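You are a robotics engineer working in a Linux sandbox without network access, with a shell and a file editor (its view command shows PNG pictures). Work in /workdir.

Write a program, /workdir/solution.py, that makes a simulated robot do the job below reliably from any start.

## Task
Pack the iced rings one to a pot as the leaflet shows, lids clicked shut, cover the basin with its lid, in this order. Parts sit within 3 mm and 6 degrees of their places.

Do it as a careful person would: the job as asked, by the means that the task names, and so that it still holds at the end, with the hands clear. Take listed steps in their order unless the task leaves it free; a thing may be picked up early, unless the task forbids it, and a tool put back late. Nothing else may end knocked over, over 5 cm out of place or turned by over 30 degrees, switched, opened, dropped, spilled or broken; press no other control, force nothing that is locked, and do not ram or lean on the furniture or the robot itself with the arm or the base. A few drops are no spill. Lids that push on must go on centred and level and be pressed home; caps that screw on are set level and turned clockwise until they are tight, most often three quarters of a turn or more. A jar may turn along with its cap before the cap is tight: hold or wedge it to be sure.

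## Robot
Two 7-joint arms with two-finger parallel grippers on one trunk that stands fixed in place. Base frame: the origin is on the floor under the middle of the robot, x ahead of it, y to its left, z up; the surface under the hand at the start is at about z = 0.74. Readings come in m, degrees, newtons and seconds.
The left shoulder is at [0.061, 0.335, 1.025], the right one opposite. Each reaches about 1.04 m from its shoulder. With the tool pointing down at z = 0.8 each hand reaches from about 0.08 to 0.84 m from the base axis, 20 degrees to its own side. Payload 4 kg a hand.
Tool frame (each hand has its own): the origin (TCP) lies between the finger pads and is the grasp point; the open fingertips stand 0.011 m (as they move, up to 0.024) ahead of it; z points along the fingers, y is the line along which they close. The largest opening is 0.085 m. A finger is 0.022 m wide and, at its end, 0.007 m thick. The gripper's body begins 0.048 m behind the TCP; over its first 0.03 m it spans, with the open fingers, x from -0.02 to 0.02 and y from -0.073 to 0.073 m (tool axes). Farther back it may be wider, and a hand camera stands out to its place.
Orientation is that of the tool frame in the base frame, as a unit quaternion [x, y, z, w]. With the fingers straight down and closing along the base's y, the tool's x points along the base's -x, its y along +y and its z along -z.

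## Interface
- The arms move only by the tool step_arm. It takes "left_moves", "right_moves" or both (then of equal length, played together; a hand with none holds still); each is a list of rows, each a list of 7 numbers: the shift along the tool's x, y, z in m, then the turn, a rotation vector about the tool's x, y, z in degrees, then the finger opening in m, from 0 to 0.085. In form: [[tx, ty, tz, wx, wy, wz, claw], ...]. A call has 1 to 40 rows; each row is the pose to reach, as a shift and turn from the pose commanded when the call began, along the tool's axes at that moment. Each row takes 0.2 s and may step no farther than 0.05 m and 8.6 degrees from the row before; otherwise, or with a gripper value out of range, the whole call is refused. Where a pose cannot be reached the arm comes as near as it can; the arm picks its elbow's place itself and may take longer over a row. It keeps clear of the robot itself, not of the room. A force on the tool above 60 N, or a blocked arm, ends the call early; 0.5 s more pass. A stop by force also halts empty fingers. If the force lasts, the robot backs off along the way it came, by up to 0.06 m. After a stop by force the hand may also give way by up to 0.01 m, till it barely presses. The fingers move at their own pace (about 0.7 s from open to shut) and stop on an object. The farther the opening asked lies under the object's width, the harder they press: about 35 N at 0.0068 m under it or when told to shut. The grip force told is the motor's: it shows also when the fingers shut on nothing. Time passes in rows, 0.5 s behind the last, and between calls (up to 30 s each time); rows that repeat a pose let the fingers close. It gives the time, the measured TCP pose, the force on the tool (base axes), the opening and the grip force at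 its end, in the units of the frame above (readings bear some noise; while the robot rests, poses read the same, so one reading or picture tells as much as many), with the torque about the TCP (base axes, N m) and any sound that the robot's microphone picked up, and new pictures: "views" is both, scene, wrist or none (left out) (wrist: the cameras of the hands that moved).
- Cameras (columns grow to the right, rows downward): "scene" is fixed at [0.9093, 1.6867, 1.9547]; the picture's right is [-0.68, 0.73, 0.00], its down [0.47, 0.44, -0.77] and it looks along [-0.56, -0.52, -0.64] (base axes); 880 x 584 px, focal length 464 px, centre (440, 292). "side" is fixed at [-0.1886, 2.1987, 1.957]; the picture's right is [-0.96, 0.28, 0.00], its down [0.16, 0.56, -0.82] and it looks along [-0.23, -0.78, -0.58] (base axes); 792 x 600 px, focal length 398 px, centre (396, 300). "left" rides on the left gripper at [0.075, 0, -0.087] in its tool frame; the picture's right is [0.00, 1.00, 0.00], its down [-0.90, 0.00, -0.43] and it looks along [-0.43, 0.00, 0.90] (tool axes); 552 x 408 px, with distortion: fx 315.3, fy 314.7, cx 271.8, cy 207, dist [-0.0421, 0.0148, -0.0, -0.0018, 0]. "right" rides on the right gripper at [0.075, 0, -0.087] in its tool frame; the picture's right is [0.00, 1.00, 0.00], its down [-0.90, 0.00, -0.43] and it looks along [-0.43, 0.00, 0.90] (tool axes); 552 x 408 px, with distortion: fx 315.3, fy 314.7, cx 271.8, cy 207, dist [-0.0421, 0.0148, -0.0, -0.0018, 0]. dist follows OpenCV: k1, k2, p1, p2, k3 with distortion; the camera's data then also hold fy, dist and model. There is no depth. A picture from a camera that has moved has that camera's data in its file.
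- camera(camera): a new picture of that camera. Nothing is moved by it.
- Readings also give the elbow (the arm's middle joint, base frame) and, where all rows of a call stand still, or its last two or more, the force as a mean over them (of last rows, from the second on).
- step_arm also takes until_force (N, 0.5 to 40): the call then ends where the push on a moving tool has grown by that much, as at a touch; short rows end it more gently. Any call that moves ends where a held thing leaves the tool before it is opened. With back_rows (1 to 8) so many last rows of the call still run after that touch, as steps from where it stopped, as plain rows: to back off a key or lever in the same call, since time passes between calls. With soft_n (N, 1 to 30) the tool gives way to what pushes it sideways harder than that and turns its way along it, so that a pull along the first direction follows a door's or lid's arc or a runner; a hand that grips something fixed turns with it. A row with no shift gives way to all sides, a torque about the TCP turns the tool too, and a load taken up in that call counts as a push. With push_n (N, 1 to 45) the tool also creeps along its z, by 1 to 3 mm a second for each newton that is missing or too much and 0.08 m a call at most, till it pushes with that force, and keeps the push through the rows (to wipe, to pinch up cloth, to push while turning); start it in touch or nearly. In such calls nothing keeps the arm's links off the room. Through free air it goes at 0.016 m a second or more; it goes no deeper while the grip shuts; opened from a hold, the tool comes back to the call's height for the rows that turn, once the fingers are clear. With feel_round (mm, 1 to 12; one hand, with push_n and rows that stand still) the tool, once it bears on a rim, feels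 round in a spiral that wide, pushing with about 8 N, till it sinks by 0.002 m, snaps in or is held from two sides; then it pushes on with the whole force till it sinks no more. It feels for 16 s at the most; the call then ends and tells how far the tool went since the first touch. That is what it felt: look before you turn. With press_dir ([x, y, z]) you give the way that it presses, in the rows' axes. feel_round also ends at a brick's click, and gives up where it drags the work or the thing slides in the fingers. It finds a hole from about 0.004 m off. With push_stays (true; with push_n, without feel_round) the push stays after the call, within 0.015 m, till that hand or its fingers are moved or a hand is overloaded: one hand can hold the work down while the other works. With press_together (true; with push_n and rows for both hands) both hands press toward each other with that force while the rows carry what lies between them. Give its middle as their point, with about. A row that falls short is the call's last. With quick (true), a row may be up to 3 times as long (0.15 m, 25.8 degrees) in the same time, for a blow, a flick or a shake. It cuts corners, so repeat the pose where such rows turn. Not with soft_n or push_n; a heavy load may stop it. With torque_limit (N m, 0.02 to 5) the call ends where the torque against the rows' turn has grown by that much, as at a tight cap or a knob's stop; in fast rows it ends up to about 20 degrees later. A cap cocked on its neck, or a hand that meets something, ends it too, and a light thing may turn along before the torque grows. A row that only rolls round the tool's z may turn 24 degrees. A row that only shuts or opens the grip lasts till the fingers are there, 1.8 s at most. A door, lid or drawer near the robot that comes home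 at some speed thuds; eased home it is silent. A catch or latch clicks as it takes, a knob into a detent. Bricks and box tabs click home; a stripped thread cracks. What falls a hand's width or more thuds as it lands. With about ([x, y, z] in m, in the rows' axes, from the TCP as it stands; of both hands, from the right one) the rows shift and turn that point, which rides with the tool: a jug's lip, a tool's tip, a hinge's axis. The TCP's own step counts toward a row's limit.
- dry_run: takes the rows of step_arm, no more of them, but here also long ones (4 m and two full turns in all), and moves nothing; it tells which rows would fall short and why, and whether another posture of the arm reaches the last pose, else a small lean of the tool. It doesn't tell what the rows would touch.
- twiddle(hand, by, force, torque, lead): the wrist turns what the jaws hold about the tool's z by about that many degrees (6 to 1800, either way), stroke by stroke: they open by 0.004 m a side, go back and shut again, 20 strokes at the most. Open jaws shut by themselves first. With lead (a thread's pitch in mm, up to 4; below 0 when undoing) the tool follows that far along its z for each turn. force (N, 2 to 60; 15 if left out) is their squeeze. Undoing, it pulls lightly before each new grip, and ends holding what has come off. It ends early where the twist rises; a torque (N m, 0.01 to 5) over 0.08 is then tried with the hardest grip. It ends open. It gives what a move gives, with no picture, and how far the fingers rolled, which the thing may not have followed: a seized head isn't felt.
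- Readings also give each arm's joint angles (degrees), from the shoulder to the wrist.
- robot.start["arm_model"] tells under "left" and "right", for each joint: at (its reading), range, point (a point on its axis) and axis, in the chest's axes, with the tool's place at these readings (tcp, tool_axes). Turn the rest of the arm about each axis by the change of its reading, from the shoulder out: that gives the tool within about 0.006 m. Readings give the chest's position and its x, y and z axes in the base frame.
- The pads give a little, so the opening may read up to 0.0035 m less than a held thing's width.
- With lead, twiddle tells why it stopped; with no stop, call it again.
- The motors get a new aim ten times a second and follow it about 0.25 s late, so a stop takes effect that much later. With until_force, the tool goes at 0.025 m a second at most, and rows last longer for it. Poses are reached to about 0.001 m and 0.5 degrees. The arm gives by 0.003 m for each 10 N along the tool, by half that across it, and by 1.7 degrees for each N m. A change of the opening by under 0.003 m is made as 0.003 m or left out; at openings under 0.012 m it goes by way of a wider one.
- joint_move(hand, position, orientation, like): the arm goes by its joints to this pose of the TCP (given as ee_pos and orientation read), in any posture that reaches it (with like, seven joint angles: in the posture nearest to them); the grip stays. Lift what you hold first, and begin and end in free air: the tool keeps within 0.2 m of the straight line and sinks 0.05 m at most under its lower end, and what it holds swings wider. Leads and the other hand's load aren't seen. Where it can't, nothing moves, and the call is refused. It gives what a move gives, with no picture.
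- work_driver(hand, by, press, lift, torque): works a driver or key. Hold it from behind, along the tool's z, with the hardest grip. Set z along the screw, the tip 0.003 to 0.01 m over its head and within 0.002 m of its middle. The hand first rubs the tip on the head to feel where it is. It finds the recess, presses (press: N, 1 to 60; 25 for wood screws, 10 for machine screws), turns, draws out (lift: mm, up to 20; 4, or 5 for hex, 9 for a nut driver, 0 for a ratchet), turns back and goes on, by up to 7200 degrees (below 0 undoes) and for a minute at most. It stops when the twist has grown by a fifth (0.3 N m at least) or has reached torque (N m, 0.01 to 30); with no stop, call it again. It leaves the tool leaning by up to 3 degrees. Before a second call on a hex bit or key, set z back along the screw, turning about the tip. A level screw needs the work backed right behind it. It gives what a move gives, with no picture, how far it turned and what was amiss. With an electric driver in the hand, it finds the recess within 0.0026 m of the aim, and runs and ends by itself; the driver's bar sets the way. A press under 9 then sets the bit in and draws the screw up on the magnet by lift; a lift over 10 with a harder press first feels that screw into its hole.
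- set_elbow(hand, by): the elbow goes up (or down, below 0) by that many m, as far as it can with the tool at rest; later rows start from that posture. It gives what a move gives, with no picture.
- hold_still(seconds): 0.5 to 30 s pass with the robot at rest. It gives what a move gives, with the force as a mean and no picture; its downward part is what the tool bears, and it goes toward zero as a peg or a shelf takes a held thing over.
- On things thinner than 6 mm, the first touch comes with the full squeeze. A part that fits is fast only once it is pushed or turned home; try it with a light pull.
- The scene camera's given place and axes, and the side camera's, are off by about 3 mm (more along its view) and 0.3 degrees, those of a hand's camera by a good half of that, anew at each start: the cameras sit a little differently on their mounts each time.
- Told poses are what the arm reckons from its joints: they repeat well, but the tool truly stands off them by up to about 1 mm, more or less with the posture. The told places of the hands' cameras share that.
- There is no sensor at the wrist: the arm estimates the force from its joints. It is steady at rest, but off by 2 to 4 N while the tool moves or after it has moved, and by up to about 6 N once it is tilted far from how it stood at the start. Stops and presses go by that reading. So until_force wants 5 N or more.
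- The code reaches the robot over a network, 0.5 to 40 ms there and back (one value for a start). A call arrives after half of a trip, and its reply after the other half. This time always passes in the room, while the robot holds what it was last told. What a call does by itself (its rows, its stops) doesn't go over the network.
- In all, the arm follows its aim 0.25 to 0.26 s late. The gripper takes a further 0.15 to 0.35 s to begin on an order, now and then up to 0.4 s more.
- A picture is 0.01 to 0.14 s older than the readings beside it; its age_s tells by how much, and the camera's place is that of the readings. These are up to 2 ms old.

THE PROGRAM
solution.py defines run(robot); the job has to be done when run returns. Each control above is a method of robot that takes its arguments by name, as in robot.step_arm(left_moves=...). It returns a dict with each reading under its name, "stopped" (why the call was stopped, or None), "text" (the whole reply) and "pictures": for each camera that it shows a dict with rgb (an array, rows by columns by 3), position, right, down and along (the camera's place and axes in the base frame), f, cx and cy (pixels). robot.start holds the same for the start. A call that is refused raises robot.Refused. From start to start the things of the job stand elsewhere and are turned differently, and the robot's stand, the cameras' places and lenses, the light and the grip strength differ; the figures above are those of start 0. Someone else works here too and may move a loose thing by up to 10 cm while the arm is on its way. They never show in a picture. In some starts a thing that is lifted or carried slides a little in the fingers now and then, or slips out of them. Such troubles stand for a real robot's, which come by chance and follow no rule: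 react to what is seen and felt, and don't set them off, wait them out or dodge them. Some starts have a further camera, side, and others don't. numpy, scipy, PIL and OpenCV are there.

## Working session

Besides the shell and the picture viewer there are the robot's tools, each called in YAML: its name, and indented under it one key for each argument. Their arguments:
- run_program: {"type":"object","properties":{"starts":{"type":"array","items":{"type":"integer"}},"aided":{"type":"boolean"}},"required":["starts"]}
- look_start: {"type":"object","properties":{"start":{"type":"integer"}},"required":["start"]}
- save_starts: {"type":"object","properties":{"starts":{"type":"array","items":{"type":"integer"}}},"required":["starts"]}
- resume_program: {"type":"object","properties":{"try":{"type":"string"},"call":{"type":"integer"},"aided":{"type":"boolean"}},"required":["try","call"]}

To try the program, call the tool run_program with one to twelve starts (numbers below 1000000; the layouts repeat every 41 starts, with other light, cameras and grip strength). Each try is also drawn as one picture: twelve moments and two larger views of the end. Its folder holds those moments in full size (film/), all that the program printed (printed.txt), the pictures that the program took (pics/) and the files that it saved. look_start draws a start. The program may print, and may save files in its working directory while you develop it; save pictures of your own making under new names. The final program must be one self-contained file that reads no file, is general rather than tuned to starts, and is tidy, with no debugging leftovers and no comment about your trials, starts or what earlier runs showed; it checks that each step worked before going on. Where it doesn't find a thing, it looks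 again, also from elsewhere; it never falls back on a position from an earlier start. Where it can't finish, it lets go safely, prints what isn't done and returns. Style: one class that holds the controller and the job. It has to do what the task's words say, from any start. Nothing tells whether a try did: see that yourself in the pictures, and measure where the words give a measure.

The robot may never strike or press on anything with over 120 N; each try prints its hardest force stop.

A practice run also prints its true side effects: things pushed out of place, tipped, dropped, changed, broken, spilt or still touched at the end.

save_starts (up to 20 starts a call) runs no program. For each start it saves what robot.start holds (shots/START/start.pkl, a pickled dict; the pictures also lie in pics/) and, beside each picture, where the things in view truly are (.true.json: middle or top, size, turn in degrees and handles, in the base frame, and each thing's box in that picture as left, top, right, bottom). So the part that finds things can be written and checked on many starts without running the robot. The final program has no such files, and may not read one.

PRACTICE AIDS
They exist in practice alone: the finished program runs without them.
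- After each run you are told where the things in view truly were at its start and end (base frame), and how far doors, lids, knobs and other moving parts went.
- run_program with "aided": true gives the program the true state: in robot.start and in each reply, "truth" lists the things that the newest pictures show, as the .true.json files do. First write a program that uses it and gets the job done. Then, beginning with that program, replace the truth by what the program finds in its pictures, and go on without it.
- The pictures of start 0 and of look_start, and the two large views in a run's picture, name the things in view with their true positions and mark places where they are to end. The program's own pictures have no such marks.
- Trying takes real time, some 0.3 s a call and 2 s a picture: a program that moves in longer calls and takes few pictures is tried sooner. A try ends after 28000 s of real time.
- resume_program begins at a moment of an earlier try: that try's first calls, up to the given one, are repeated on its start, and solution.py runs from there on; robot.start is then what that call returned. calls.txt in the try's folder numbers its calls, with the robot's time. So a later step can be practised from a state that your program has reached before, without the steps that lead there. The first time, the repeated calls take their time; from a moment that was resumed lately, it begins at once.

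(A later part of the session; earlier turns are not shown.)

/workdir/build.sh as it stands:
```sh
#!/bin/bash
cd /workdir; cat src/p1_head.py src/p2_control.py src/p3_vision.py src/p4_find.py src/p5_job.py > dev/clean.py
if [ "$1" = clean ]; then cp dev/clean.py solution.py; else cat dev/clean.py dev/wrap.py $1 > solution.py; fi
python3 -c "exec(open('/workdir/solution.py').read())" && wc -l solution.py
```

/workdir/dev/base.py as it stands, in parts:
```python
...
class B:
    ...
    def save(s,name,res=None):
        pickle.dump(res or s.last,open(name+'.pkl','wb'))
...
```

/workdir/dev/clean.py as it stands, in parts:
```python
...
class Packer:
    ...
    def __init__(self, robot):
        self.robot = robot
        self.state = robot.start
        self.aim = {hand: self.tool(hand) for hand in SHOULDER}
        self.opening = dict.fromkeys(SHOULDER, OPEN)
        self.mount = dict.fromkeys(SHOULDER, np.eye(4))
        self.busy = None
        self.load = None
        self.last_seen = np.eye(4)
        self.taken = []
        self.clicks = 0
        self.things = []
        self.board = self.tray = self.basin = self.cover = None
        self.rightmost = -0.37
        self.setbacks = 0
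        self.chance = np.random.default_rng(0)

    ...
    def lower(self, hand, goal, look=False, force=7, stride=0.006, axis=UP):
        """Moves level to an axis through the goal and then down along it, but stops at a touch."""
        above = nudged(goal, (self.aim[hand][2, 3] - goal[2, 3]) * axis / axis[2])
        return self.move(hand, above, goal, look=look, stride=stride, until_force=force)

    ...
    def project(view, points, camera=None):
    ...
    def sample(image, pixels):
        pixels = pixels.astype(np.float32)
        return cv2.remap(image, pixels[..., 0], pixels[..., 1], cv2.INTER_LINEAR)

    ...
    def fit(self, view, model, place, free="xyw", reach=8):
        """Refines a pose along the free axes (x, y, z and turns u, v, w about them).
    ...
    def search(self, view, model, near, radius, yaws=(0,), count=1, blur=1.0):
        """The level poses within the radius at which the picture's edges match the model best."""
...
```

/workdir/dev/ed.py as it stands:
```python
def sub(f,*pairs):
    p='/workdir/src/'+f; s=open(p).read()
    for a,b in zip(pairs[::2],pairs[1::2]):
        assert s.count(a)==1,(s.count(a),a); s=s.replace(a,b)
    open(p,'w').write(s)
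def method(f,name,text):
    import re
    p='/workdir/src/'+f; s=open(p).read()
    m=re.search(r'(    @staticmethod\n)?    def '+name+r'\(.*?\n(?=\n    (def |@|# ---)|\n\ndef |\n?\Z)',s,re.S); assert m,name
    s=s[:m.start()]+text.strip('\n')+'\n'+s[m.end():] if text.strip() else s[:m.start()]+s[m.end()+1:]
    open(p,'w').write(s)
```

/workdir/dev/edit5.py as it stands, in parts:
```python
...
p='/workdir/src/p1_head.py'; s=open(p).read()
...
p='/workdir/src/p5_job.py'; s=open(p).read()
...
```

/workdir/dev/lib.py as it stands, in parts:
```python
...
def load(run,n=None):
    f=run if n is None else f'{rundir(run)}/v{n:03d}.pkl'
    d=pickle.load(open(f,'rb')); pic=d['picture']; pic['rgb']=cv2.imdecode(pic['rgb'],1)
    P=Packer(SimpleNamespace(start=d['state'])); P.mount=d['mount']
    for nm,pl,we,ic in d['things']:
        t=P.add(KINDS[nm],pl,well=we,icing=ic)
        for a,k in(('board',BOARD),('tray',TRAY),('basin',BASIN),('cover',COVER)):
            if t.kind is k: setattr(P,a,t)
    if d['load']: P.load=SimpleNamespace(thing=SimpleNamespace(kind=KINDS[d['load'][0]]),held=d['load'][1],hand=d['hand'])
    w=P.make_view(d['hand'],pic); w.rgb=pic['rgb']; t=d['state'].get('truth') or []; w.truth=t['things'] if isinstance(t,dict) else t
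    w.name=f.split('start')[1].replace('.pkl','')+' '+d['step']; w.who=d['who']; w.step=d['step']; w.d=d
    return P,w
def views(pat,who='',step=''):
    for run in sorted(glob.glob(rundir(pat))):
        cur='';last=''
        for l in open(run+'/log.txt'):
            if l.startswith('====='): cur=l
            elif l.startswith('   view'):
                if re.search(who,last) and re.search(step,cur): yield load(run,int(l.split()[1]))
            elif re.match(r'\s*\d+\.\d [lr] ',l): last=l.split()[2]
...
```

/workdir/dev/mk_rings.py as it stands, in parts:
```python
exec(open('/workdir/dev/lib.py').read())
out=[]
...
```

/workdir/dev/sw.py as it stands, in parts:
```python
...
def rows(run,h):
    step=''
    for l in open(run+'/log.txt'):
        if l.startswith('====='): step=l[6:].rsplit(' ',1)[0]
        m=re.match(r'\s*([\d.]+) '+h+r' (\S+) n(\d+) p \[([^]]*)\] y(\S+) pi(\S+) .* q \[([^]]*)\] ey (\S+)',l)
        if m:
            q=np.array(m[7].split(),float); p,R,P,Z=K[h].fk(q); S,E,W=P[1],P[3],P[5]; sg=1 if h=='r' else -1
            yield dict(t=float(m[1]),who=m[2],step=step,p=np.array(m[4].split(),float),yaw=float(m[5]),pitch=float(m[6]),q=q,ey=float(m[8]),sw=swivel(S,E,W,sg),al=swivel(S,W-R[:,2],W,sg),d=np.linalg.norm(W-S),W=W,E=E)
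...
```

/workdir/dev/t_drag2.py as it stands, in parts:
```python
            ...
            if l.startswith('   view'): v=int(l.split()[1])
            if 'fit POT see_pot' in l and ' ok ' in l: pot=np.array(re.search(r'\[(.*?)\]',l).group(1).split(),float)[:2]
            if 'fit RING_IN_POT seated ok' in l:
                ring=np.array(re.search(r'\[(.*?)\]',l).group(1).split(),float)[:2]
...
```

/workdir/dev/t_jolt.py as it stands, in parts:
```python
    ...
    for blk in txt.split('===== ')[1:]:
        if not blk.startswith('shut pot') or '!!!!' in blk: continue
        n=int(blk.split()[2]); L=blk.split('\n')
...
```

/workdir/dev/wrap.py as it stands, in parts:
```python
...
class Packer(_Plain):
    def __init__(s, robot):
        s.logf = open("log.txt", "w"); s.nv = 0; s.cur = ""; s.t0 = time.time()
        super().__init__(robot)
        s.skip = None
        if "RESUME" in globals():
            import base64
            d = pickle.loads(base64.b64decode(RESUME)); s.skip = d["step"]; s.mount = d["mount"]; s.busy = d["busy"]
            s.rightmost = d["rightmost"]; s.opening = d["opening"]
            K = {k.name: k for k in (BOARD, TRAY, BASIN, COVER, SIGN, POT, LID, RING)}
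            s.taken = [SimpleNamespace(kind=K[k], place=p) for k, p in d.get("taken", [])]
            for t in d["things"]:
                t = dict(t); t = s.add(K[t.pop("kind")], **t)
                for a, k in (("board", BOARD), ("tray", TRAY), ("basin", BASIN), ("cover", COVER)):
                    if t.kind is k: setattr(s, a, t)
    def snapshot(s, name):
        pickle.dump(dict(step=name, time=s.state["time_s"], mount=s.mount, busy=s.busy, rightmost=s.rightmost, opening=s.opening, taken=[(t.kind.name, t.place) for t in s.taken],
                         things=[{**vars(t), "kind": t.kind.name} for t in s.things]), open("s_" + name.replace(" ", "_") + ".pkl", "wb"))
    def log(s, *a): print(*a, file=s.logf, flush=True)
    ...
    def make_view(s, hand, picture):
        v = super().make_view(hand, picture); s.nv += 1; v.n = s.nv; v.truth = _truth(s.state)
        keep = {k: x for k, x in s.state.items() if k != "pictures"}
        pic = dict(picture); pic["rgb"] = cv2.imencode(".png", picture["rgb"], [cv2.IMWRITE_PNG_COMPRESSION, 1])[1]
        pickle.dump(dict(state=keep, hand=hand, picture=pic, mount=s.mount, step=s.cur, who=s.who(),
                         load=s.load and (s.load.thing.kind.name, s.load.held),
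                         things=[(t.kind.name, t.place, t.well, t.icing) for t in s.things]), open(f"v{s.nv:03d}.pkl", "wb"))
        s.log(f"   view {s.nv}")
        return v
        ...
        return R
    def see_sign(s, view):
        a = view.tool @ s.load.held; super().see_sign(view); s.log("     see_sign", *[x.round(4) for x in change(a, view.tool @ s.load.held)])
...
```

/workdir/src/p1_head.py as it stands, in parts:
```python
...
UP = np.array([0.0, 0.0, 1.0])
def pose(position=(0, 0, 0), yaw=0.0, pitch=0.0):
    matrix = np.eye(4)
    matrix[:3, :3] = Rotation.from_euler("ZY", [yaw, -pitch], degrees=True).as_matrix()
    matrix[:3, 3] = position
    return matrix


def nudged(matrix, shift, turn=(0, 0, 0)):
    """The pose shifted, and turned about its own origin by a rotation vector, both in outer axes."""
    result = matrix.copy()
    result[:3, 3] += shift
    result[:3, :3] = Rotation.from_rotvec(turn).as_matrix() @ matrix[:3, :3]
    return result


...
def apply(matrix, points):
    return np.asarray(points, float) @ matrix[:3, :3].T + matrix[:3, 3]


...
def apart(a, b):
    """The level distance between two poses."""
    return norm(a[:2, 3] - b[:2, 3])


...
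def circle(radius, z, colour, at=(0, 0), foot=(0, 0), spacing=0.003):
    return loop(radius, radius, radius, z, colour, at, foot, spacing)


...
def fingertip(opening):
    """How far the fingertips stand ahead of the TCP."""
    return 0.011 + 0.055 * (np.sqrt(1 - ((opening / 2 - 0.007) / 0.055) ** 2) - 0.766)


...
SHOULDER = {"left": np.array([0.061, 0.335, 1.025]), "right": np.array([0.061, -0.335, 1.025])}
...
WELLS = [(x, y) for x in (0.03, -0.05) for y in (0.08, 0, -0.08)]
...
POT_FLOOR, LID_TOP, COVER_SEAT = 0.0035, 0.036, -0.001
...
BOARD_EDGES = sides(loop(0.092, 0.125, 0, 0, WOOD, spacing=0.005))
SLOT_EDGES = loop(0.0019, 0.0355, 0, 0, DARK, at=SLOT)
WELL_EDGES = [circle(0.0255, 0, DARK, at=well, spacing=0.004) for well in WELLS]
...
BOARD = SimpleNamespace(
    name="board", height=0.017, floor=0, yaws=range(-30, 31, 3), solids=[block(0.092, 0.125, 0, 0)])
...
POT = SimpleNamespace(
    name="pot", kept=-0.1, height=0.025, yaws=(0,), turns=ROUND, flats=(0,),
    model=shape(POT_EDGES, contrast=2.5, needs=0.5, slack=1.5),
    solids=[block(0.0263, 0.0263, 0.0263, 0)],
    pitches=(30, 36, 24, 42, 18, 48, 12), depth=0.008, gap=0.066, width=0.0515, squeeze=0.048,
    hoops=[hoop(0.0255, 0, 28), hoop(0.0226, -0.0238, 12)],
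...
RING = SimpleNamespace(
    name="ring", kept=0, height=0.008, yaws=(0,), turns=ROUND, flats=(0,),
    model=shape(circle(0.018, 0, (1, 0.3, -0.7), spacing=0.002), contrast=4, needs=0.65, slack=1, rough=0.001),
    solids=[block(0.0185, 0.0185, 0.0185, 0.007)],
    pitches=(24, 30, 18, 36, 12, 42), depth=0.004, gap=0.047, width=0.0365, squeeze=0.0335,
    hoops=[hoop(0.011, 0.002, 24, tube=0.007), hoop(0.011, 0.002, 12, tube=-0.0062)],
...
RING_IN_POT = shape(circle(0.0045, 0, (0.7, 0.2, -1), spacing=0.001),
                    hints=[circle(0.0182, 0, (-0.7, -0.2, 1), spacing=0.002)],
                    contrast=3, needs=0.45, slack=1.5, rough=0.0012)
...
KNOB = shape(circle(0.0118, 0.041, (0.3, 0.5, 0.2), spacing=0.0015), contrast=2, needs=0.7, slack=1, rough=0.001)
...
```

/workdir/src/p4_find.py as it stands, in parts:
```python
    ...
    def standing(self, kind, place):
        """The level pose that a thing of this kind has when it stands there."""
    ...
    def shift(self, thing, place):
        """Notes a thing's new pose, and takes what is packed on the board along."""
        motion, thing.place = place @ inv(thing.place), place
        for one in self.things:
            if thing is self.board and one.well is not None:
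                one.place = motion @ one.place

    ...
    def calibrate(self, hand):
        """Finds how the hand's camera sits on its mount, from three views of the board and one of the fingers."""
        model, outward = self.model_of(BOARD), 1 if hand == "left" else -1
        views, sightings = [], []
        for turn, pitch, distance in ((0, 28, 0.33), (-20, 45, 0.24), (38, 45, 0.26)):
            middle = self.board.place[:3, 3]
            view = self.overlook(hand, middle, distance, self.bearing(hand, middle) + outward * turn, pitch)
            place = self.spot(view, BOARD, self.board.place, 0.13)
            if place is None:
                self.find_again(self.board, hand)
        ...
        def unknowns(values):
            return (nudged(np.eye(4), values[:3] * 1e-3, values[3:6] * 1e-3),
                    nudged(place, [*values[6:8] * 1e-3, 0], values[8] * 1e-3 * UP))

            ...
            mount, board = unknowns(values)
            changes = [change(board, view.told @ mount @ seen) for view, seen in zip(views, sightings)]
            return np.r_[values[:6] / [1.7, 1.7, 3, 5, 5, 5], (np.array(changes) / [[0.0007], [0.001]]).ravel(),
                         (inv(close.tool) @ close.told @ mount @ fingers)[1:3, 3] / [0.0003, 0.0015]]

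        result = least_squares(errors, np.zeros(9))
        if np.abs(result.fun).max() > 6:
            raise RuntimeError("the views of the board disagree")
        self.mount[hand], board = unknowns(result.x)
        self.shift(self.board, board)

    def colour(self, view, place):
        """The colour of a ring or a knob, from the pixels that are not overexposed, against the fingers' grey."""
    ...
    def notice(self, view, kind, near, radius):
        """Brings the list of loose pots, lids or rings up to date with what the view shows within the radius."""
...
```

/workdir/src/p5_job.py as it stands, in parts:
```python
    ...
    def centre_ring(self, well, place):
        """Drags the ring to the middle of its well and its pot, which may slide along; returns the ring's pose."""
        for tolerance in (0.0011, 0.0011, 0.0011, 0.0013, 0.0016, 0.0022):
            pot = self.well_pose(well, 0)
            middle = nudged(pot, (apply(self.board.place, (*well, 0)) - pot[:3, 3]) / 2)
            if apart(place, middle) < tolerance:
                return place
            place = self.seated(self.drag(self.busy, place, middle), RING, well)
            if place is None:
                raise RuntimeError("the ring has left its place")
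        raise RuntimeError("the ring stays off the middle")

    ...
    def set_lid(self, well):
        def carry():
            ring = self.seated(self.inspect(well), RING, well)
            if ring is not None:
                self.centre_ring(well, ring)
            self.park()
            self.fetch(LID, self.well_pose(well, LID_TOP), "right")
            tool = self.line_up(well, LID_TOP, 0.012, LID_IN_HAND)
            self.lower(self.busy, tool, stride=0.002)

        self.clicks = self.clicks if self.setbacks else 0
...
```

View /workdir/v/a.png

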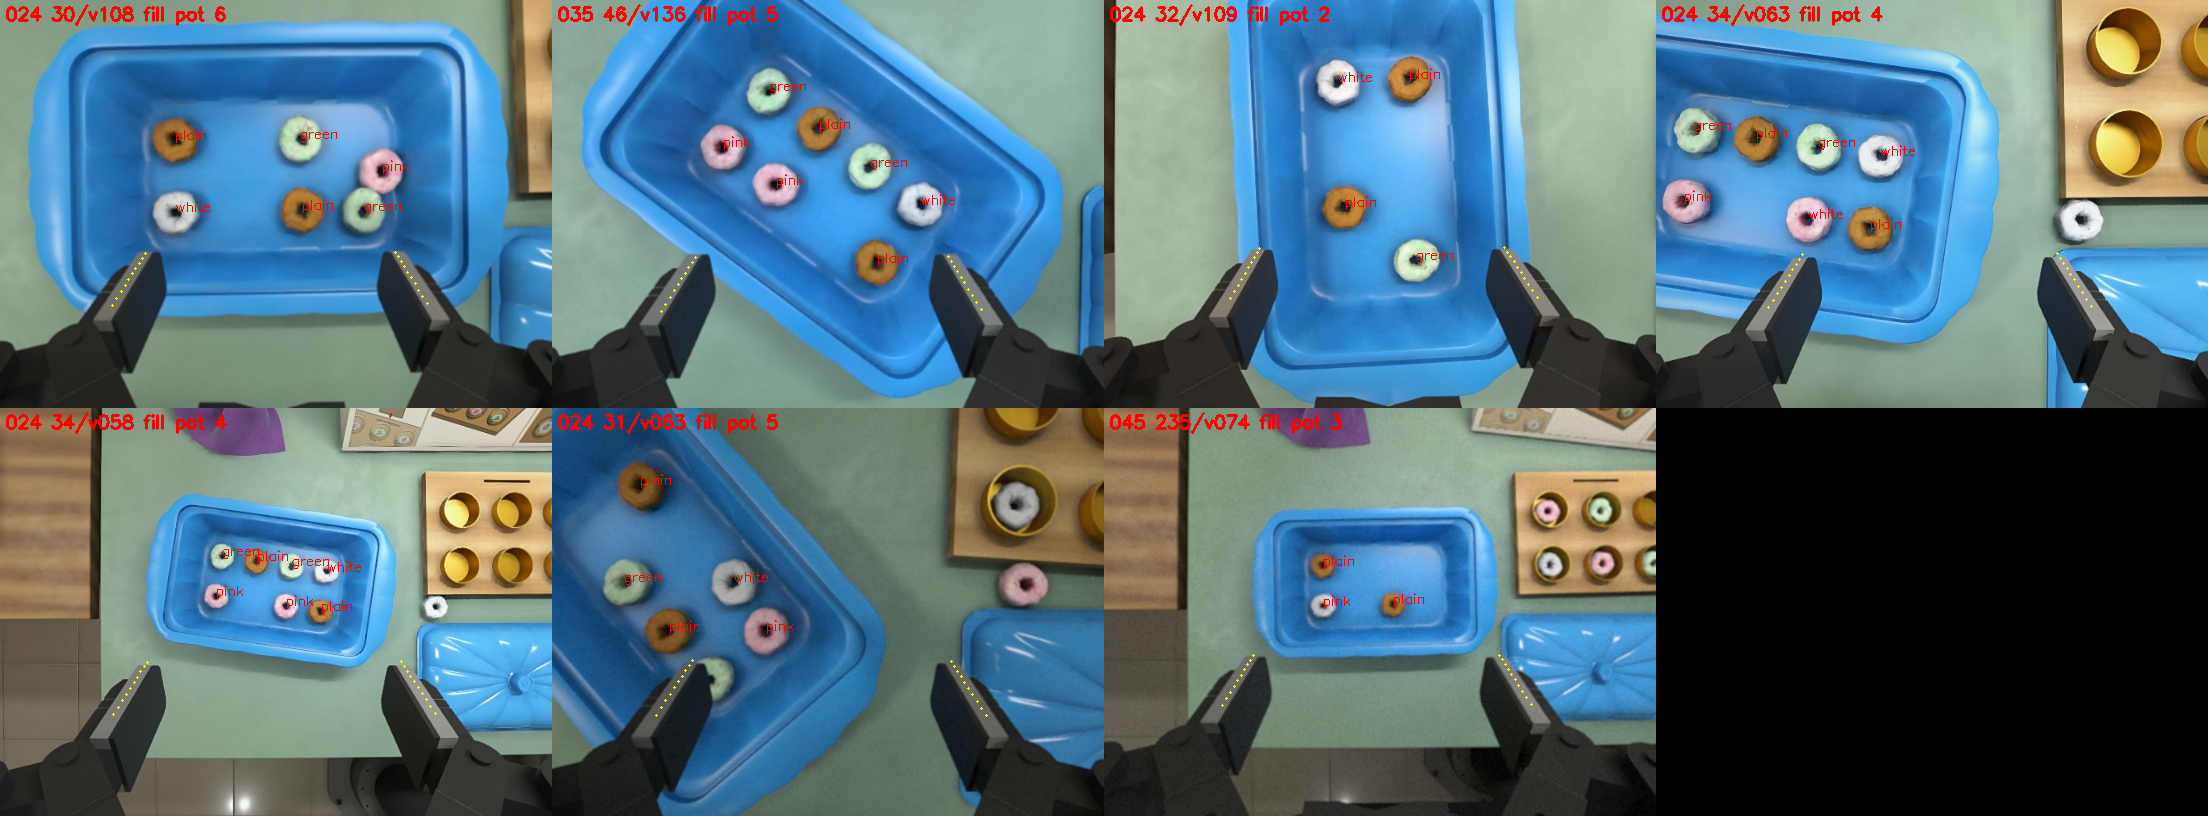

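```bash
cd /workdir; cat > dev/t_col4.py <<'E'
import sys; sys.path.insert(0,'/workdir/dev')
from lib import *
from multiprocessing import Pool
def idx(px):
    r,g,b=np.log(px+1).T; return np.median(r+b-2*g),np.median(r-b)
def ring(P,view,place):
    points = np.vstack([circle(radius, 0.004, UP, spacing=0.002) for radius in np.arange(0.007, 0.0165, 0.001)])
    pixels = P.sample(view.image, P.project(view, apply(place, points[:, 0]))[None])[0]
    peak = pixels.max(1); return idx(pixels[peak <= max(245, np.percentile(peak, 15))])
def flank(P,w):
    op=P.state[w.hand+'_width']
    g=np.array([[.011,s*(op/2+y),z-fingertip(op)] for y in np.linspace(.0035,.0065,5) for s in(-1,1) for z in np.linspace(.004,.028,28)])
    return idx(P.sample(w.image,P.project(w,apply(w.tool,g))[None])[0])
def wood(P,w):
    pts=np.array([(x,y,0) for x in (-.085,-.01,.065) for y in np.linspace(-.11,.11,60)])
    px=P.sample(w.image,P.project(w,apply(P.board.place,pts))[None])[0]; peak=px.max(1)
    return idx(px[peak<=max(245,np.percentile(peak,15))])
def one(r):
    out=[];ref=None;kn=[]
    W={h:[wood(*x) for x in views(r,step=h+' camera',who='overlook')][-3:] for h in ('left','right')}
    if len(W['left'])<3: return [],[]
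    for P,w in views(r,who='gather|fetch>travel',step='fill pot'):
        if not P.basin: continue
        if ref is None:
            f=P.notice(w,RING,P.standing(RING,P.basin.place),.17)
            if len(f)!=8: return [],[]
            F=np.array([ring(P,w,t.place) for t in f]); o=np.argsort(-F[:,1]); o=np.r_[o[2:][np.argsort(F[o[2:],0])],o[:2]]
            ref=[(f[i].place,k//2) for k,i in enumerate(o)]; b0=P.basin.place
        if apart(b0,P.basin.place)>.004: break
        for pl,c in ref:
            s=P.fit(w,RING.model,pl,'xy')
            if s.good and s.shown>.95 and apart(s.place,pl)<.002: out.append((c,*ring(P,w,s.place),*flank(P,w),*np.ravel(W[w.hand]),int(r.split('runs/')[1][:3]),int(r.split('start')[1]),int(w.name.split('/v')[1][:3])))
    for P,w in views(r,who='covered',step='cover'):
        k=P.fit(w,KNOB,nudged(P.basin.place,COVER_SEAT*UP),'xy'); kn.append(np.array(ring(P,w,nudged(k.place,.037*UP)))-W['left'][0])
    return out,kn
runs={r.split('start')[1]:r for r in sorted(glob.glob('/workdir/runs/0[2-4]*')) if os.path.exists(r+'/s_fill_pot_4.pkl') and os.path.exists(r+'/s_check_the_left_camera.pkl')}
with Pool(2) as p: res=p.map(one,list(runs.values()))
R=np.array(sum((o for o,k in res),[])); K=np.array(sum((k for o,k in res),[])); np.save('dev/col4.npy',R); print(len(runs),len(R),K.min(0),K.max(0))
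E
time python3 dev/t_col4.py; cat > dev/t_col5.py <<'E'
import numpy as np
np.set_printoptions(suppress=True,linewidth=170)
R=np.load('/workdir/dev/col4.npy')
for nm,ref in (('abs',0*R[:,1:3]),('flank',R[:,3:5]),('wood0',R[:,5:7]),('wood1',R[:,7:9]),('wood2',R[:,9:11]),('woodmean',(R[:,5:7]+R[:,7:9]+R[:,9:11])/3)):
    print(nm); D=R[:,1:3]-ref
    for c,cn in enumerate(('green','white','pink','brown')):
        X=D[R[:,0]==c]; I=R[R[:,0]==c][:,-3:].astype(int); print('  ',cn,len(X),np.percentile(X[:,0],[0,.5,50,99.5,100]).round(2),np.percentile(X[:,1],[0,50,100]).round(2),I[X[:,0].argmin()],I[X[:,0].argmax()])
E
python3 dev/t_col5.py
```

```text
93 3691 [-0.3645 -1.8301] [-0.2363 -1.5375]
abs
   green 944 [-0.42 -0.42 -0.31 -0.21 -0.2 ] [-0.33  0.01  0.16] [ 46 304 137] [25 56 44]
   white 801 [-0.29 -0.11 -0.01  0.22  0.25] [-0.38 -0.04  0.24] [ 24  30 109] [ 35  46 137]
   pink 846 [-0.33  0.14  0.25  0.35  0.37] [-0.19  0.13  0.3 ] [ 35  47 153] [ 45 229  55]
   brown 1100 [-0.53 -0.53 -0.42 -0.33 -0.31] [0.7  1.11 1.35] [ 46 304 137] [ 45 229  49]
flank
   green 944 [-0.34 -0.32 -0.26 -0.19 -0.18] [-0.1  -0.02  0.24] [25 61 50] [24 34 68]
   white 801 [-0.23 -0.02  0.05  0.3   0.31] [-0.15 -0.07  0.25] [ 24  30 107] [ 24  35 101]
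   pink 846 [-0.24  0.22  0.3   0.34  0.36] [-0.09  0.12  0.32] [ 35  47 153] [35 42 93]
   brown 1100 [-0.46 -0.45 -0.36 -0.28 -0.28] [0.92 1.08 1.38] [25 58 51] [ 46 304  74]
wood0
   green 944 [-0.16 -0.16 -0.13 -0.05  0.01] [-0.63 -0.55 -0.39] [ 39 102  70] [25 60 44]
   white 801 [-0.12  0.15  0.17  0.41  0.42] [-0.69 -0.6  -0.4 ] [ 24  30 109] [ 24  35 103]
   pink 846 [-0.14  0.37  0.43  0.47  0.48] [-0.63 -0.41 -0.28] [ 35  47 153] [25 60 64]
   brown 1100 [-0.32 -0.31 -0.24 -0.17 -0.16] [0.37 0.56 0.73] [35 47 63] [ 46 304  74]
wood1
   green 944 [-0.15 -0.14 -0.12 -0.05 -0.04] [-0.65 -0.58 -0.5 ] [ 39 102  70] [24 34 68]
   white 801 [-0.1   0.15  0.18  0.44  0.44] [-0.69 -0.63 -0.44] [ 24  30 109] [ 35  46 137]
   pink 846 [-0.12  0.37  0.45  0.48  0.49] [-0.62 -0.44 -0.37] [ 35  47 153] [24 31 78]
   brown 1100 [-0.31 -0.29 -0.22 -0.15 -0.14] [0.37 0.52 0.66] [35 47 63] [ 46 304  74]
wood2
   green 944 [-0.17 -0.16 -0.13 -0.06 -0.04] [-0.61 -0.55 -0.47] [ 39 102  70] [24 34 68]
   white 801 [-0.11  0.15  0.17  0.42  0.43] [-0.66 -0.6  -0.39] [ 24  30 109] [ 35  46 137]
   pink 846 [-0.13  0.36  0.43  0.47  0.48] [-0.6  -0.41 -0.34] [ 35  47 153] [24 31 78]
   brown 1100 [-0.32 -0.31 -0.24 -0.16 -0.15] [0.4  0.56 0.71] [35 47 63] [ 46 304  74]
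woodmean
   green 944 [-0.16 -0.15 -0.13 -0.05 -0.03] [-0.62 -0.56 -0.47] [ 39 102  70] [25 60 44]
   white 801 [-0.11  0.15  0.17  0.42  0.43] [-0.68 -0.61 -0.41] [ 24  30 109] [ 35  46 137]
   pink 846 [-0.13  0.37  0.43  0.47  0.48] [-0.62 -0.42 -0.36] [ 35  47 153] [24 31 78]
   brown 1100 [-0.32 -0.3  -0.23 -0.16 -0.15] [0.38 0.54 0.69] [35 47 63] [ 46 304  74]
real	1m54.809s
user	3m19.369s
sys	0m2.109s
```

```bash
cd /workdir; cat > dev/t_w.py <<'E'
import sys; sys.path.insert(0,'/workdir/dev')
from lib import *
R=[]
for r in sorted(sum((glob.glob('/workdir/runs/'+a) for a in sys.argv[1:]),[])):
    txt=open(r+'/log.txt').read()
    for blk in txt.split('===== ')[1:]:
        if not re.match('shut pot',blk) or '!!!!' in blk: continue
        n=int(blk.split()[2]); L=blk.split('\n'); pre=None; pots=[]
        for i,l in enumerate(L):
            if l.startswith('   view'): v=int(l.split()[1])
            if 'fit BOARD still_there ok' in l:
                b=pose(np.array(re.search(r'\[(.*?)\]',l).group(1).split(),float),float(re.search(r'\] y(\S+)',l).group(1))); w=apply(b,(*WELLS[n-1],0))[:2]
            if 'fit POT see_pot' in l and ' ok ' in l: pot=np.array(re.search(r'\[(.*?)\]',l).group(1).split(),float)[:2]; pots.append(pot-w)
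            if 'fit RING_IN_POT seated ok' in l: pre=pot-w
        if pre is not None: R.append([*pre,*pots[-1]])
R=np.array(R)*1e3; print(len(R),R.mean(0),R.std(0),'corr',np.corrcoef(R[:,0],R[:,2])[0,1],np.corrcoef(R[:,1],R[:,3])[0,1])
for a in (R[:,:2],R[:,2:],R[:,2:]-R[:,:2]): print(np.percentile(norm(a,axis=1),[25,50,75,90,100]))
g=np.random.default_rng(0); X=np.repeat(R,500,0)
for tol in (1.1,.9,.7):
  for w in (0,.25,.5):
    a=g.random(len(X))*6.28; e=np.sqrt(g.random(len(X)))[:,None]*tol*np.c_[np.cos(a),np.sin(a)]+g.normal(0,.45,(len(X),2))
    rp=-w*X[:,:2]+e; rw=rp+X[:,2:]
    print(tol,w,'rp',np.percentile(norm(rp,axis=1),[50,99,99.9]).round(2),'rw',np.percentile(norm(rw,axis=1),[50,99,99.9]).round(2),(norm(rw,axis=1)>3).mean())
E
python3 dev/t_w.py '046*'; python3 dev/t_w.py '04[45]*' | head -4
```

```text
65 [ 0.0219  0.0249 -0.4277 -0.019 ] [0.4583 0.5699 0.4931 0.6562] corr 0.38198022119423797 0.47363409796193434
[0.5306 0.6772 0.8193 1.087  1.26  ]
[0.5401 0.9043 1.1015 1.301  1.6321]
[0.4123 0.7211 1.063  1.5172 2.2561]
1.1 0 rp [0.88 1.99 2.34] rw [1.17 2.76 3.27] 0.003630769230769231
1.1 0.25 rp [0.89 2.02 2.36] rw [1.14 2.72 3.16] 0.0027076923076923077
1.1 0.5 rp [0.93 2.15 2.49] rw [1.11 2.75 3.31] 0.004215384615384616
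0.9 0 rp [0.77 1.83 2.18] rw [1.11 2.63 3.1 ] 0.0017846153846153847
0.9 0.25 rp [0.79 1.86 2.24] rw [1.06 2.6  3.13] 0.001969230769230769
0.9 0.5 rp [0.83 1.99 2.37] rw [1.04 2.6  3.12] 0.0019384615384615384
0.7 0 rp [0.68 1.68 2.02] rw [1.05 2.5  2.95] 0.0005846153846153846
0.7 0.25 rp [0.7  1.72 2.07] rw [1.02 2.46 2.94] 0.0008
0.7 0.5 rp [0.75 1.85 2.25] rw [0.98 2.49 3.  ] 0.0010769230769230769
138 [ 0.0321  0.1592 -0.339  -0.0615] [0.4649 0.5586 0.5856 0.5518] corr 0.5202734940684944 0.4368908200927665
[0.556  0.7198 0.8707 1.02   1.1798]
[0.498  0.7731 1.0805 1.2386 1.7578]
[0.4248 0.7713 1.0805 1.3012 2.2258]
```

```bash
cd /workdir; python3 - <<'E'
import sys; sys.path.insert(0,'dev')
from ed import *
method('p4_find.py','colour','''    def tint(self, view, points):
        """How magenta and how warm the view is at those of the points that are not overexposed."""
        pixels = self.sample(view.image, self.project(view, points)[None])[0]
        peak = pixels.max(1)
        red, green, blue = np.log(pixels[peak <= max(245, np.percentile(peak, 15))] + 1).T
        return np.median([red + blue - 2 * green, red - blue], axis=1)

    def colour(self, view, place):
        """The colour of a ring or a knob, judged against the board's wood as the same camera shows it."""
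        points = np.vstack([circle(radius, 0.004, UP, spacing=0.002) for radius in np.arange(0.007, 0.0165, 0.001)])
        magenta, warmth = self.tint(view, apply(place, points[:, 0])) - self.wood[view.hand]
        if not -1.1 < warmth < 0.05:
            return "plain" if warmth > 0 else "blue"
        return "pink" if magenta > 0.28 else "green" if magenta < 0.05 else "white"
''')
sub('p4_find.py','''        self.mount[hand], board = unknowns(result.x)
        self.shift(self.board, board)
''','''        self.mount[hand], board = unknowns(result.x)
        self.shift(self.board, board)
        self.wood[hand] = np.median([self.tint(view, apply(board, BARE_WOOD)) for view in views], axis=0)
''','''"""Finds how the hand's camera sits on its mount, from three views of the board and one of the fingers."""''',
'''"""Finds how the hand's camera sits on its mount and shows colours, from views of the board and the fingers."""''')
sub('p1_head.py','''SLOT_EDGES = ''','''BARE_WOOD = np.array(list(itertools.product((-0.085, -0.01, 0.065), np.linspace(-0.11, 0.11, 60), [0])))
SLOT_EDGES = ''','''        self.busy = None
''','''        self.wood = {}
        self.busy = None
''')
sub('p5_job.py','(0.0011, 0.0011, 0.0011, 0.0013, 0.0016, 0.0022)','(0.0009, 0.0009, 0.0011, 0.0013, 0.0016, 0.0022)',
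'''            self.lower(self.busy, tool, stride=0.002)
''','''            self.lower(self.busy, nudged(tool, 0.0005 * UP), stride=0.002)
''')
s=open('dev/wrap.py').read()
s=s.replace('s.rightmost = d["rightmost"];','s.rightmost = d["rightmost"]; s.wood = d.get("wood", dict.fromkeys(SHOULDER, np.array([-.18, .56])));').replace('mount=s.mount, busy','mount=s.mount, wood=s.wood, busy').replace('mount=s.mount, step','mount=s.mount, wood=s.wood, step')
s=s.replace('''    def see_sign(s, view):''','''    def colour(s, view, place):
        points = np.vstack([circle(radius, 0.004, UP, spacing=0.002) for radius in np.arange(0.007, 0.0165, 0.001)])
        c = super().colour(view, place); s.log("     colour", c, *(s.tint(view, apply(place, points[:, 0])) - s.wood[view.hand]).round(3)); return c
    def see_sign(s, view):''')
open('dev/wrap.py','w').write(s)
s=open('dev/lib.py').read()
s=s.replace("P.mount=d['mount']\n    for nm","P.mount=d['mount']; P.wood=d.get('wood') or dict.fromkeys(SHOULDER,np.array([-.18,.56]))\n    for nm")
open('dev/lib.py','w').write(s)
E
./build.sh; awk 'length>120' dev/clean.py; ls shots | wc -l; ls shots | tr '\n' ' '; df -h /workdir | tail -1
```

```text
1524 solution.py
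40
0 1 10 11 12 13 14 15 16 17 18 19 2 20 21 22 23 24 25 26 27 28 29 3 30 31 32 33 34 35 36 37 38 39 4 5 6 7 8 9 /dev/vda        252G   17G   65G  21% /
Traceback (most recent call last):
  File "<stdin>", line 25, in <module>
  File "/workdir/dev/ed.py", line 4, in sub
    assert s.count(a)==1,(s.count(a),a); s=s.replace(a,b)
           ^^^^^^^^^^^^^
AssertionError: (0, '        self.busy = None\n')
```

save_starts:
  starts: [1025,1026,1027,1028,1029,1030,1031,1032,1033,1034,1035,1036,1037,1038,1039,1040,1041,1042,1043,1044]

```text
shots/1025: start.pkl, pics/000_scene.true.json, pics/000_right.true.json, pics/000_left.true.json, pics/000_side.true.json
shots/1026: start.pkl, pics/000_scene.true.json, pics/000_right.true.json, pics/000_left.true.json, pics/000_side.true.json
shots/1027: start.pkl, pics/000_scene.true.json, pics/000_right.true.json, pics/000_left.true.json, pics/000_side.true.json
shots/1028: start.pkl, pics/000_scene.true.json, pics/000_right.true.json, pics/000_left.true.json, pics/000_side.true.json
shots/1029: start.pkl, pics/000_scene.true.json, pics/000_right.true.json, pics/000_left.true.json, pics/000_side.true.json
shots/1030: start.pkl, pics/000_scene.true.json, pics/000_right.true.json, pics/000_left.true.json, pics/000_side.true.json
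shots/1031: start.pkl, pics/000_scene.true.json, pics/000_right.true.json, pics/000_left.true.json, pics/000_side.true.json
shots/1032: start.pkl, pics/000_scene.true.json, pics/000_right.true.json, pics/000_left.true.json, pics/000_side.true.json
shots/1033: start.pkl, pics/000_scene.true.json, pics/000_right.true.json, pics/000_left.true.json, pics/000_side.true.json
shots/1034: start.pkl, pics/000_scene.true.json, pics/000_right.true.json, pics/000_left.true.json, pics/000_side.true.json
shots/1035: start.pkl, pics/000_scene.true.json, pics/000_right.true.json, pics/000_left.true.json, pics/000_side.true.json
shots/1036: start.pkl, pics/000_scene.true.json, pics/000_right.true.json, pics/000_left.true.json, pics/000_side.true.json
shots/1037: start.pkl, pics/000_scene.true.json, pics/000_right.true.json, pics/000_left.true.json, pics/000_side.true.json
shots/1038: start.pkl, pics/000_scene.true.json, pics/000_right.true.json, pics/000_left.true.json, pics/000_side.true.json
shots/1039: start.pkl, pics/000_scene.true.json, pics/000_right.true.json, pics/000_left.true.json, pics/000_side.true.json
shots/1040: start.pkl, pics/000_scene.true.json, pics/000_right.true.json, pics/000_left.true.json, pics/000_side.true.json
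shots/1041: start.pkl, pics/000_scene.true.json, pics/000_right.true.json, pics/000_left.true.json, pics/000_side.true.json
shots/1042: start.pkl, pics/000_scene.true.json, pics/000_right.true.json, pics/000_left.true.json, pics/000_side.true.json
shots/1043: start.pkl, pics/000_scene.true.json, pics/000_right.true.json, pics/000_left.true.json, pics/000_side.true.json
shots/1044: start.pkl, pics/000_scene.true.json, pics/000_right.true.json, pics/000_left.true.json, pics/000_side.true.json
```

```bash
cd /workdir; ls shots/1025 shots/1025/pics; du -sh shots/1025
```

```text
shots/1025:
pics
start.pkl

shots/1025/pics:
000_left.json
000_left.png
000_left.true.json
000_right.json
000_right.png
000_right.true.json
000_scene.json
000_scene.png
000_scene.true.json
000_side.json
000_side.png
000_side.true.json
6.5M	shots/1025
```

```bash
cd /workdir; grep -n "self.busy = None" src/*.py; grep -n "BARE_WOOD\|def tint" src/*.py; python3 - <<'E'
import sys; sys.path.insert(0,'dev')
from ed import *
sub('p1_head.py','''SLOT_EDGES = ''','''BARE_WOOD = np.array(list(itertools.product((-0.085, -0.01, 0.065), np.linspace(-0.11, 0.11, 60), [0])))
SLOT_EDGES = ''')
sub('p2_control.py','''        self.mount = dict.fromkeys(SHOULDER, np.eye(4))
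''','''        self.mount = dict.fromkeys(SHOULDER, np.eye(4))
        self.wood = {}
''')
sub('p5_job.py','(0.0011, 0.0011, 0.0011, 0.0013, 0.0016, 0.0022)','(0.0009, 0.0009, 0.0011, 0.0013, 0.0016, 0.0022)',
'''            self.lower(self.busy, tool, stride=0.002)
''','''            self.lower(self.busy, nudged(tool, 0.0005 * UP), stride=0.002)
''')
s=open('dev/wrap.py').read()
s=s.replace('s.rightmost = d["rightmost"];','s.rightmost = d["rightmost"]; s.wood = d.get("wood", dict.fromkeys(SHOULDER, np.array([-.18, .56])));').replace('mount=s.mount, busy','mount=s.mount, wood=s.wood, busy').replace('mount=s.mount, step','mount=s.mount, wood=s.wood, step')
s=s.replace('''    def see_sign(s, view):''','''    def colour(s, view, place):
        points = np.vstack([circle(radius, 0.004, UP, spacing=0.002) for radius in np.arange(0.007, 0.0165, 0.001)])
        c = super().colour(view, place); s.log("     colour", c, *(s.tint(view, apply(place, points[:, 0])) - s.wood[view.hand]).round(3)); return c
    def see_sign(s, view):''')
open('dev/wrap.py','w').write(s)
s=open('dev/lib.py').read()
s=s.replace("P.mount=d['mount']\n    for nm","P.mount=d['mount']; P.wood=d.get('wood') or dict.fromkeys(SHOULDER,np.array([-.18,.56]))\n    for nm")
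open('dev/lib.py','w').write(s)
E
./build.sh; awk 'length>120' dev/clean.py; diff -r bak/b32 src; cat shots/1025/pics/000_left.json
```

```text
src/p2_control.py:10:        self.busy = None
src/p2_control.py:108:            self.busy = None
src/p4_find.py:119:        self.wood[hand] = np.median([self.tint(view, apply(board, BARE_WOOD)) for view in views], axis=0)
src/p4_find.py:121:    def tint(self, view, points):
1529 solution.py
diff -r bak/b32/p1_head.py src/p1_head.py
181a182
> BARE_WOOD = np.array(list(itertools.product((-0.085, -0.01, 0.065), np.linspace(-0.11, 0.11, 60), [0])))
239c240
< # How things look in their places.
---
> # How things look in their places and on the way there.
244a246
> LID_IN_HAND = shape(circle(0.0285, -0.001, (-0.6, 0, 1), foot=(0.001, -0.015)), contrast=2, needs=0.5, slack=2)
diff -r bak/b32/p2_control.py src/p2_control.py
9a10
>         self.wood = {}
diff -r bak/b32/p4_find.py src/p4_find.py
88c88
<         """Finds how the hand's camera sits on its mount, from three views of the board and one of the fingers."""
---
>         """Finds how the hand's camera sits on its mount and shows colours, from views of the board and the fingers."""
118a119
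>         self.wood[hand] = np.median([self.tint(view, apply(board, BARE_WOOD)) for view in views], axis=0)
120,123c121,123
<     def colour(self, view, place):
<         """The colour of a ring or a knob, from the pixels that are not overexposed."""
<         points = np.vstack([circle(radius, 0.004, UP, spacing=0.002) for radius in np.arange(0.007, 0.0165, 0.001)])
<         pixels = self.sample(view.image, self.project(view, apply(place, points[:, 0]))[None])[0]
---
>     def tint(self, view, points):
>         """How magenta and how warm the view is at those of the points that are not overexposed."""
>         pixels = self.sample(view.image, self.project(view, points)[None])[0]
126,128c126,132
<         magenta = np.median(red + blue - 2 * green)
<         warmth = np.median(red - blue)
<         if abs(warmth) > 0.7:
---
>         return np.median([red + blue - 2 * green, red - blue], axis=1)
> 
>     def colour(self, view, place):
>         """The colour of a ring or a knob, judged against the board's wood as the same camera shows it."""
>         points = np.vstack([circle(radius, 0.004, UP, spacing=0.002) for radius in np.arange(0.007, 0.0165, 0.001)])
>         magenta, warmth = self.tint(view, apply(place, points[:, 0])) - self.wood[view.hand]
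>         if not -1.1 < warmth < 0.05:
130c134
<         return "pink" if magenta > 0.12 else "green" if magenta < -0.1 else "white"
---
>         return "pink" if magenta > 0.28 else "green" if magenta < 0.05 else "white"
diff -r bak/b32/p5_job.py src/p5_job.py
234c234
<         for tolerance in (0.0011, 0.0011, 0.0011, 0.0013, 0.0016, 0.0022):
---
>         for tolerance in (0.0009, 0.0009, 0.0011, 0.0013, 0.0016, 0.0022):
283c283
<         load.source = self.line_up(well, LID_TOP, 0.012, LID_ON_POT)
---
>         load.source = self.line_up(well, LID_TOP, 0.012, LID_IN_HAND)
293,294c293,294
<             tool = self.line_up(well, LID_TOP, 0.012, LID_ON_POT)
<             self.lower(self.busy, nudged(tool, -0.0015 * UP), stride=0.003)
---
>             tool = self.line_up(well, LID_TOP, 0.012, LID_IN_HAND)
>             self.lower(self.busy, nudged(tool, 0.0005 * UP), stride=0.002)
{"position": [0.3643, 0.4869, 1.1675], "right": [-0.0003, 1.0, -0.0012], "down": [0.9032, 0.0008, 0.4292], "along": [0.4292, -0.0009, -0.9033], "f": 315.3, "cx": 271.8, "cy": 207.0, "fy": 314.7, "dist": [-0.0421, 0.0148, -0.0, -0.0018, 0], "model": "radial", "age_s": 0.084}
```

```bash
cd /workdir; cat > dev/t_cam.py <<'E'
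import sys; sys.path.insert(0,'/workdir/dev')
from lib import *
# natural range of the hand cameras, from the fingers and the noise of flat parts
def stats(rgb,w=None):
    im=rgb.astype(np.float32); g=im.mean(2)
    hp=g-cv2.GaussianBlur(g,(0,0),1.5); loc=np.sqrt(cv2.blur(hp**2,(15,15))); m=g>60
    noise=np.percentile(loc[m],15)
    a=np.hypot(*np.gradient(cv2.GaussianBlur(g,(0,0),.6))); b=np.hypot(*np.gradient(cv2.GaussianBlur(g,(0,0),2)))
    sharp=np.percentile(a,99.7)/np.percentile(b,99.7)
    t=(im[...,1]>im[...,0]*1.03)&(im[...,1]>im[...,2]*.95)&(im[...,1]<im[...,0]*1.6)&(g>50)
    r,gr,bl=np.log(np.median(im[t],0))
    return [np.exp(gr),r+bl-2*gr,r-bl,noise,sharp]
if __name__=='__main__':
  out={}
  for r in sorted(glob.glob('/workdir/runs/0[2-4]*')):
    if not os.path.exists(r+'/s_check_the_left_camera.pkl'): continue
    st=int(r.split('start')[1])
    for h in ('left','right'):
        if (st,h) in out: continue
        try: P,w=next(views(r,step=h+' camera'))
        except StopIteration: continue
        out[st,h]=stats(w.rgb)
  K=list(out); X=np.array([out[k] for k in K]); print(len(K))
  for j,nm in enumerate('bright magenta warm noise sharp'.split()):
    o=np.argsort(X[:,j]); print(nm,np.percentile(X[:,j],[0,2,10,50,90,98,100]).round(2),[K[i] for i in o[:3]],[K[i] for i in o[-3:]])
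E
time python3 dev/t_cam.py
```

```text
206
bright [108.  118.  127.  151.5 184.5 192.9 209. ] [(11, 'left'), (17, 'left'), (234, 'left')] [(60, 'right'), (60, 'left'), (104, 'right')]
magenta [-0.38 -0.34 -0.32 -0.28 -0.24 -0.22 -0.19] [(304, 'left'), (120, 'right'), (31, 'left')] [(232, 'left'), (229, 'right'), (229, 'left')]
warm [-0.32 -0.16 -0.11 -0.03  0.04  0.07  0.1 ] [(304, 'left'), (120, 'right'), (33, 'right')] [(33, 'left'), (224, 'right'), (34, 'right')]
noise [0.53 0.58 0.65 1.03 1.77 2.08 2.12] [(225, 'left'), (21, 'right'), (31, 'right')] [(39, 'left'), (114, 'left'), (13, 'left')]
sharp [1.82 1.9  2.02 2.32 2.62 2.75 2.83] [(225, 'left'), (303, 'left'), (230, 'right')] [(233, 'right'), (123, 'right'), (108, 'right')]
real	0m6.850s
user	0m6.415s
sys	0m0.485s
```

```bash
cd /workdir; cat > dev/harsh.py <<'E'

_Logged = Packer
class Packer(_Logged):
    def __init__(s, robot):
        super().__init__(robot)
        g = np.random.default_rng(int(robot.start["pictures"]["left"]["rgb"].sum()))
        s.harsh = {h: dict(gain=g.choice([.8, 1.2]), warm=g.choice([-.18, .18]), mag=g.choice([-.06, .06]), blur=g.choice([0, .7]), noise=g.choice([0, 3])) for h in SHOULDER}
        s.log("HARSH", {h: {k: float(x) for k, x in v.items()} for h, v in s.harsh.items()}); s.g = g
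    def make_view(s, hand, picture):
        p = s.harsh[hand]; im = picture["rgb"].astype(np.float32)
        if p["blur"]: im = cv2.GaussianBlur(im, (0, 0), p["blur"])
        im = im * p["gain"] * np.exp([p["warm"] / 2, -p["mag"] / 2, -p["warm"] / 2]) + s.g.normal(0, p["noise"] + 1e-6, im.shape)
        return super().make_view(hand, {**picture, "rgb": im.clip(0, 255).round().astype(np.uint8)})
E
./build.sh dev/harsh.py
```

```text
1542 solution.py
```

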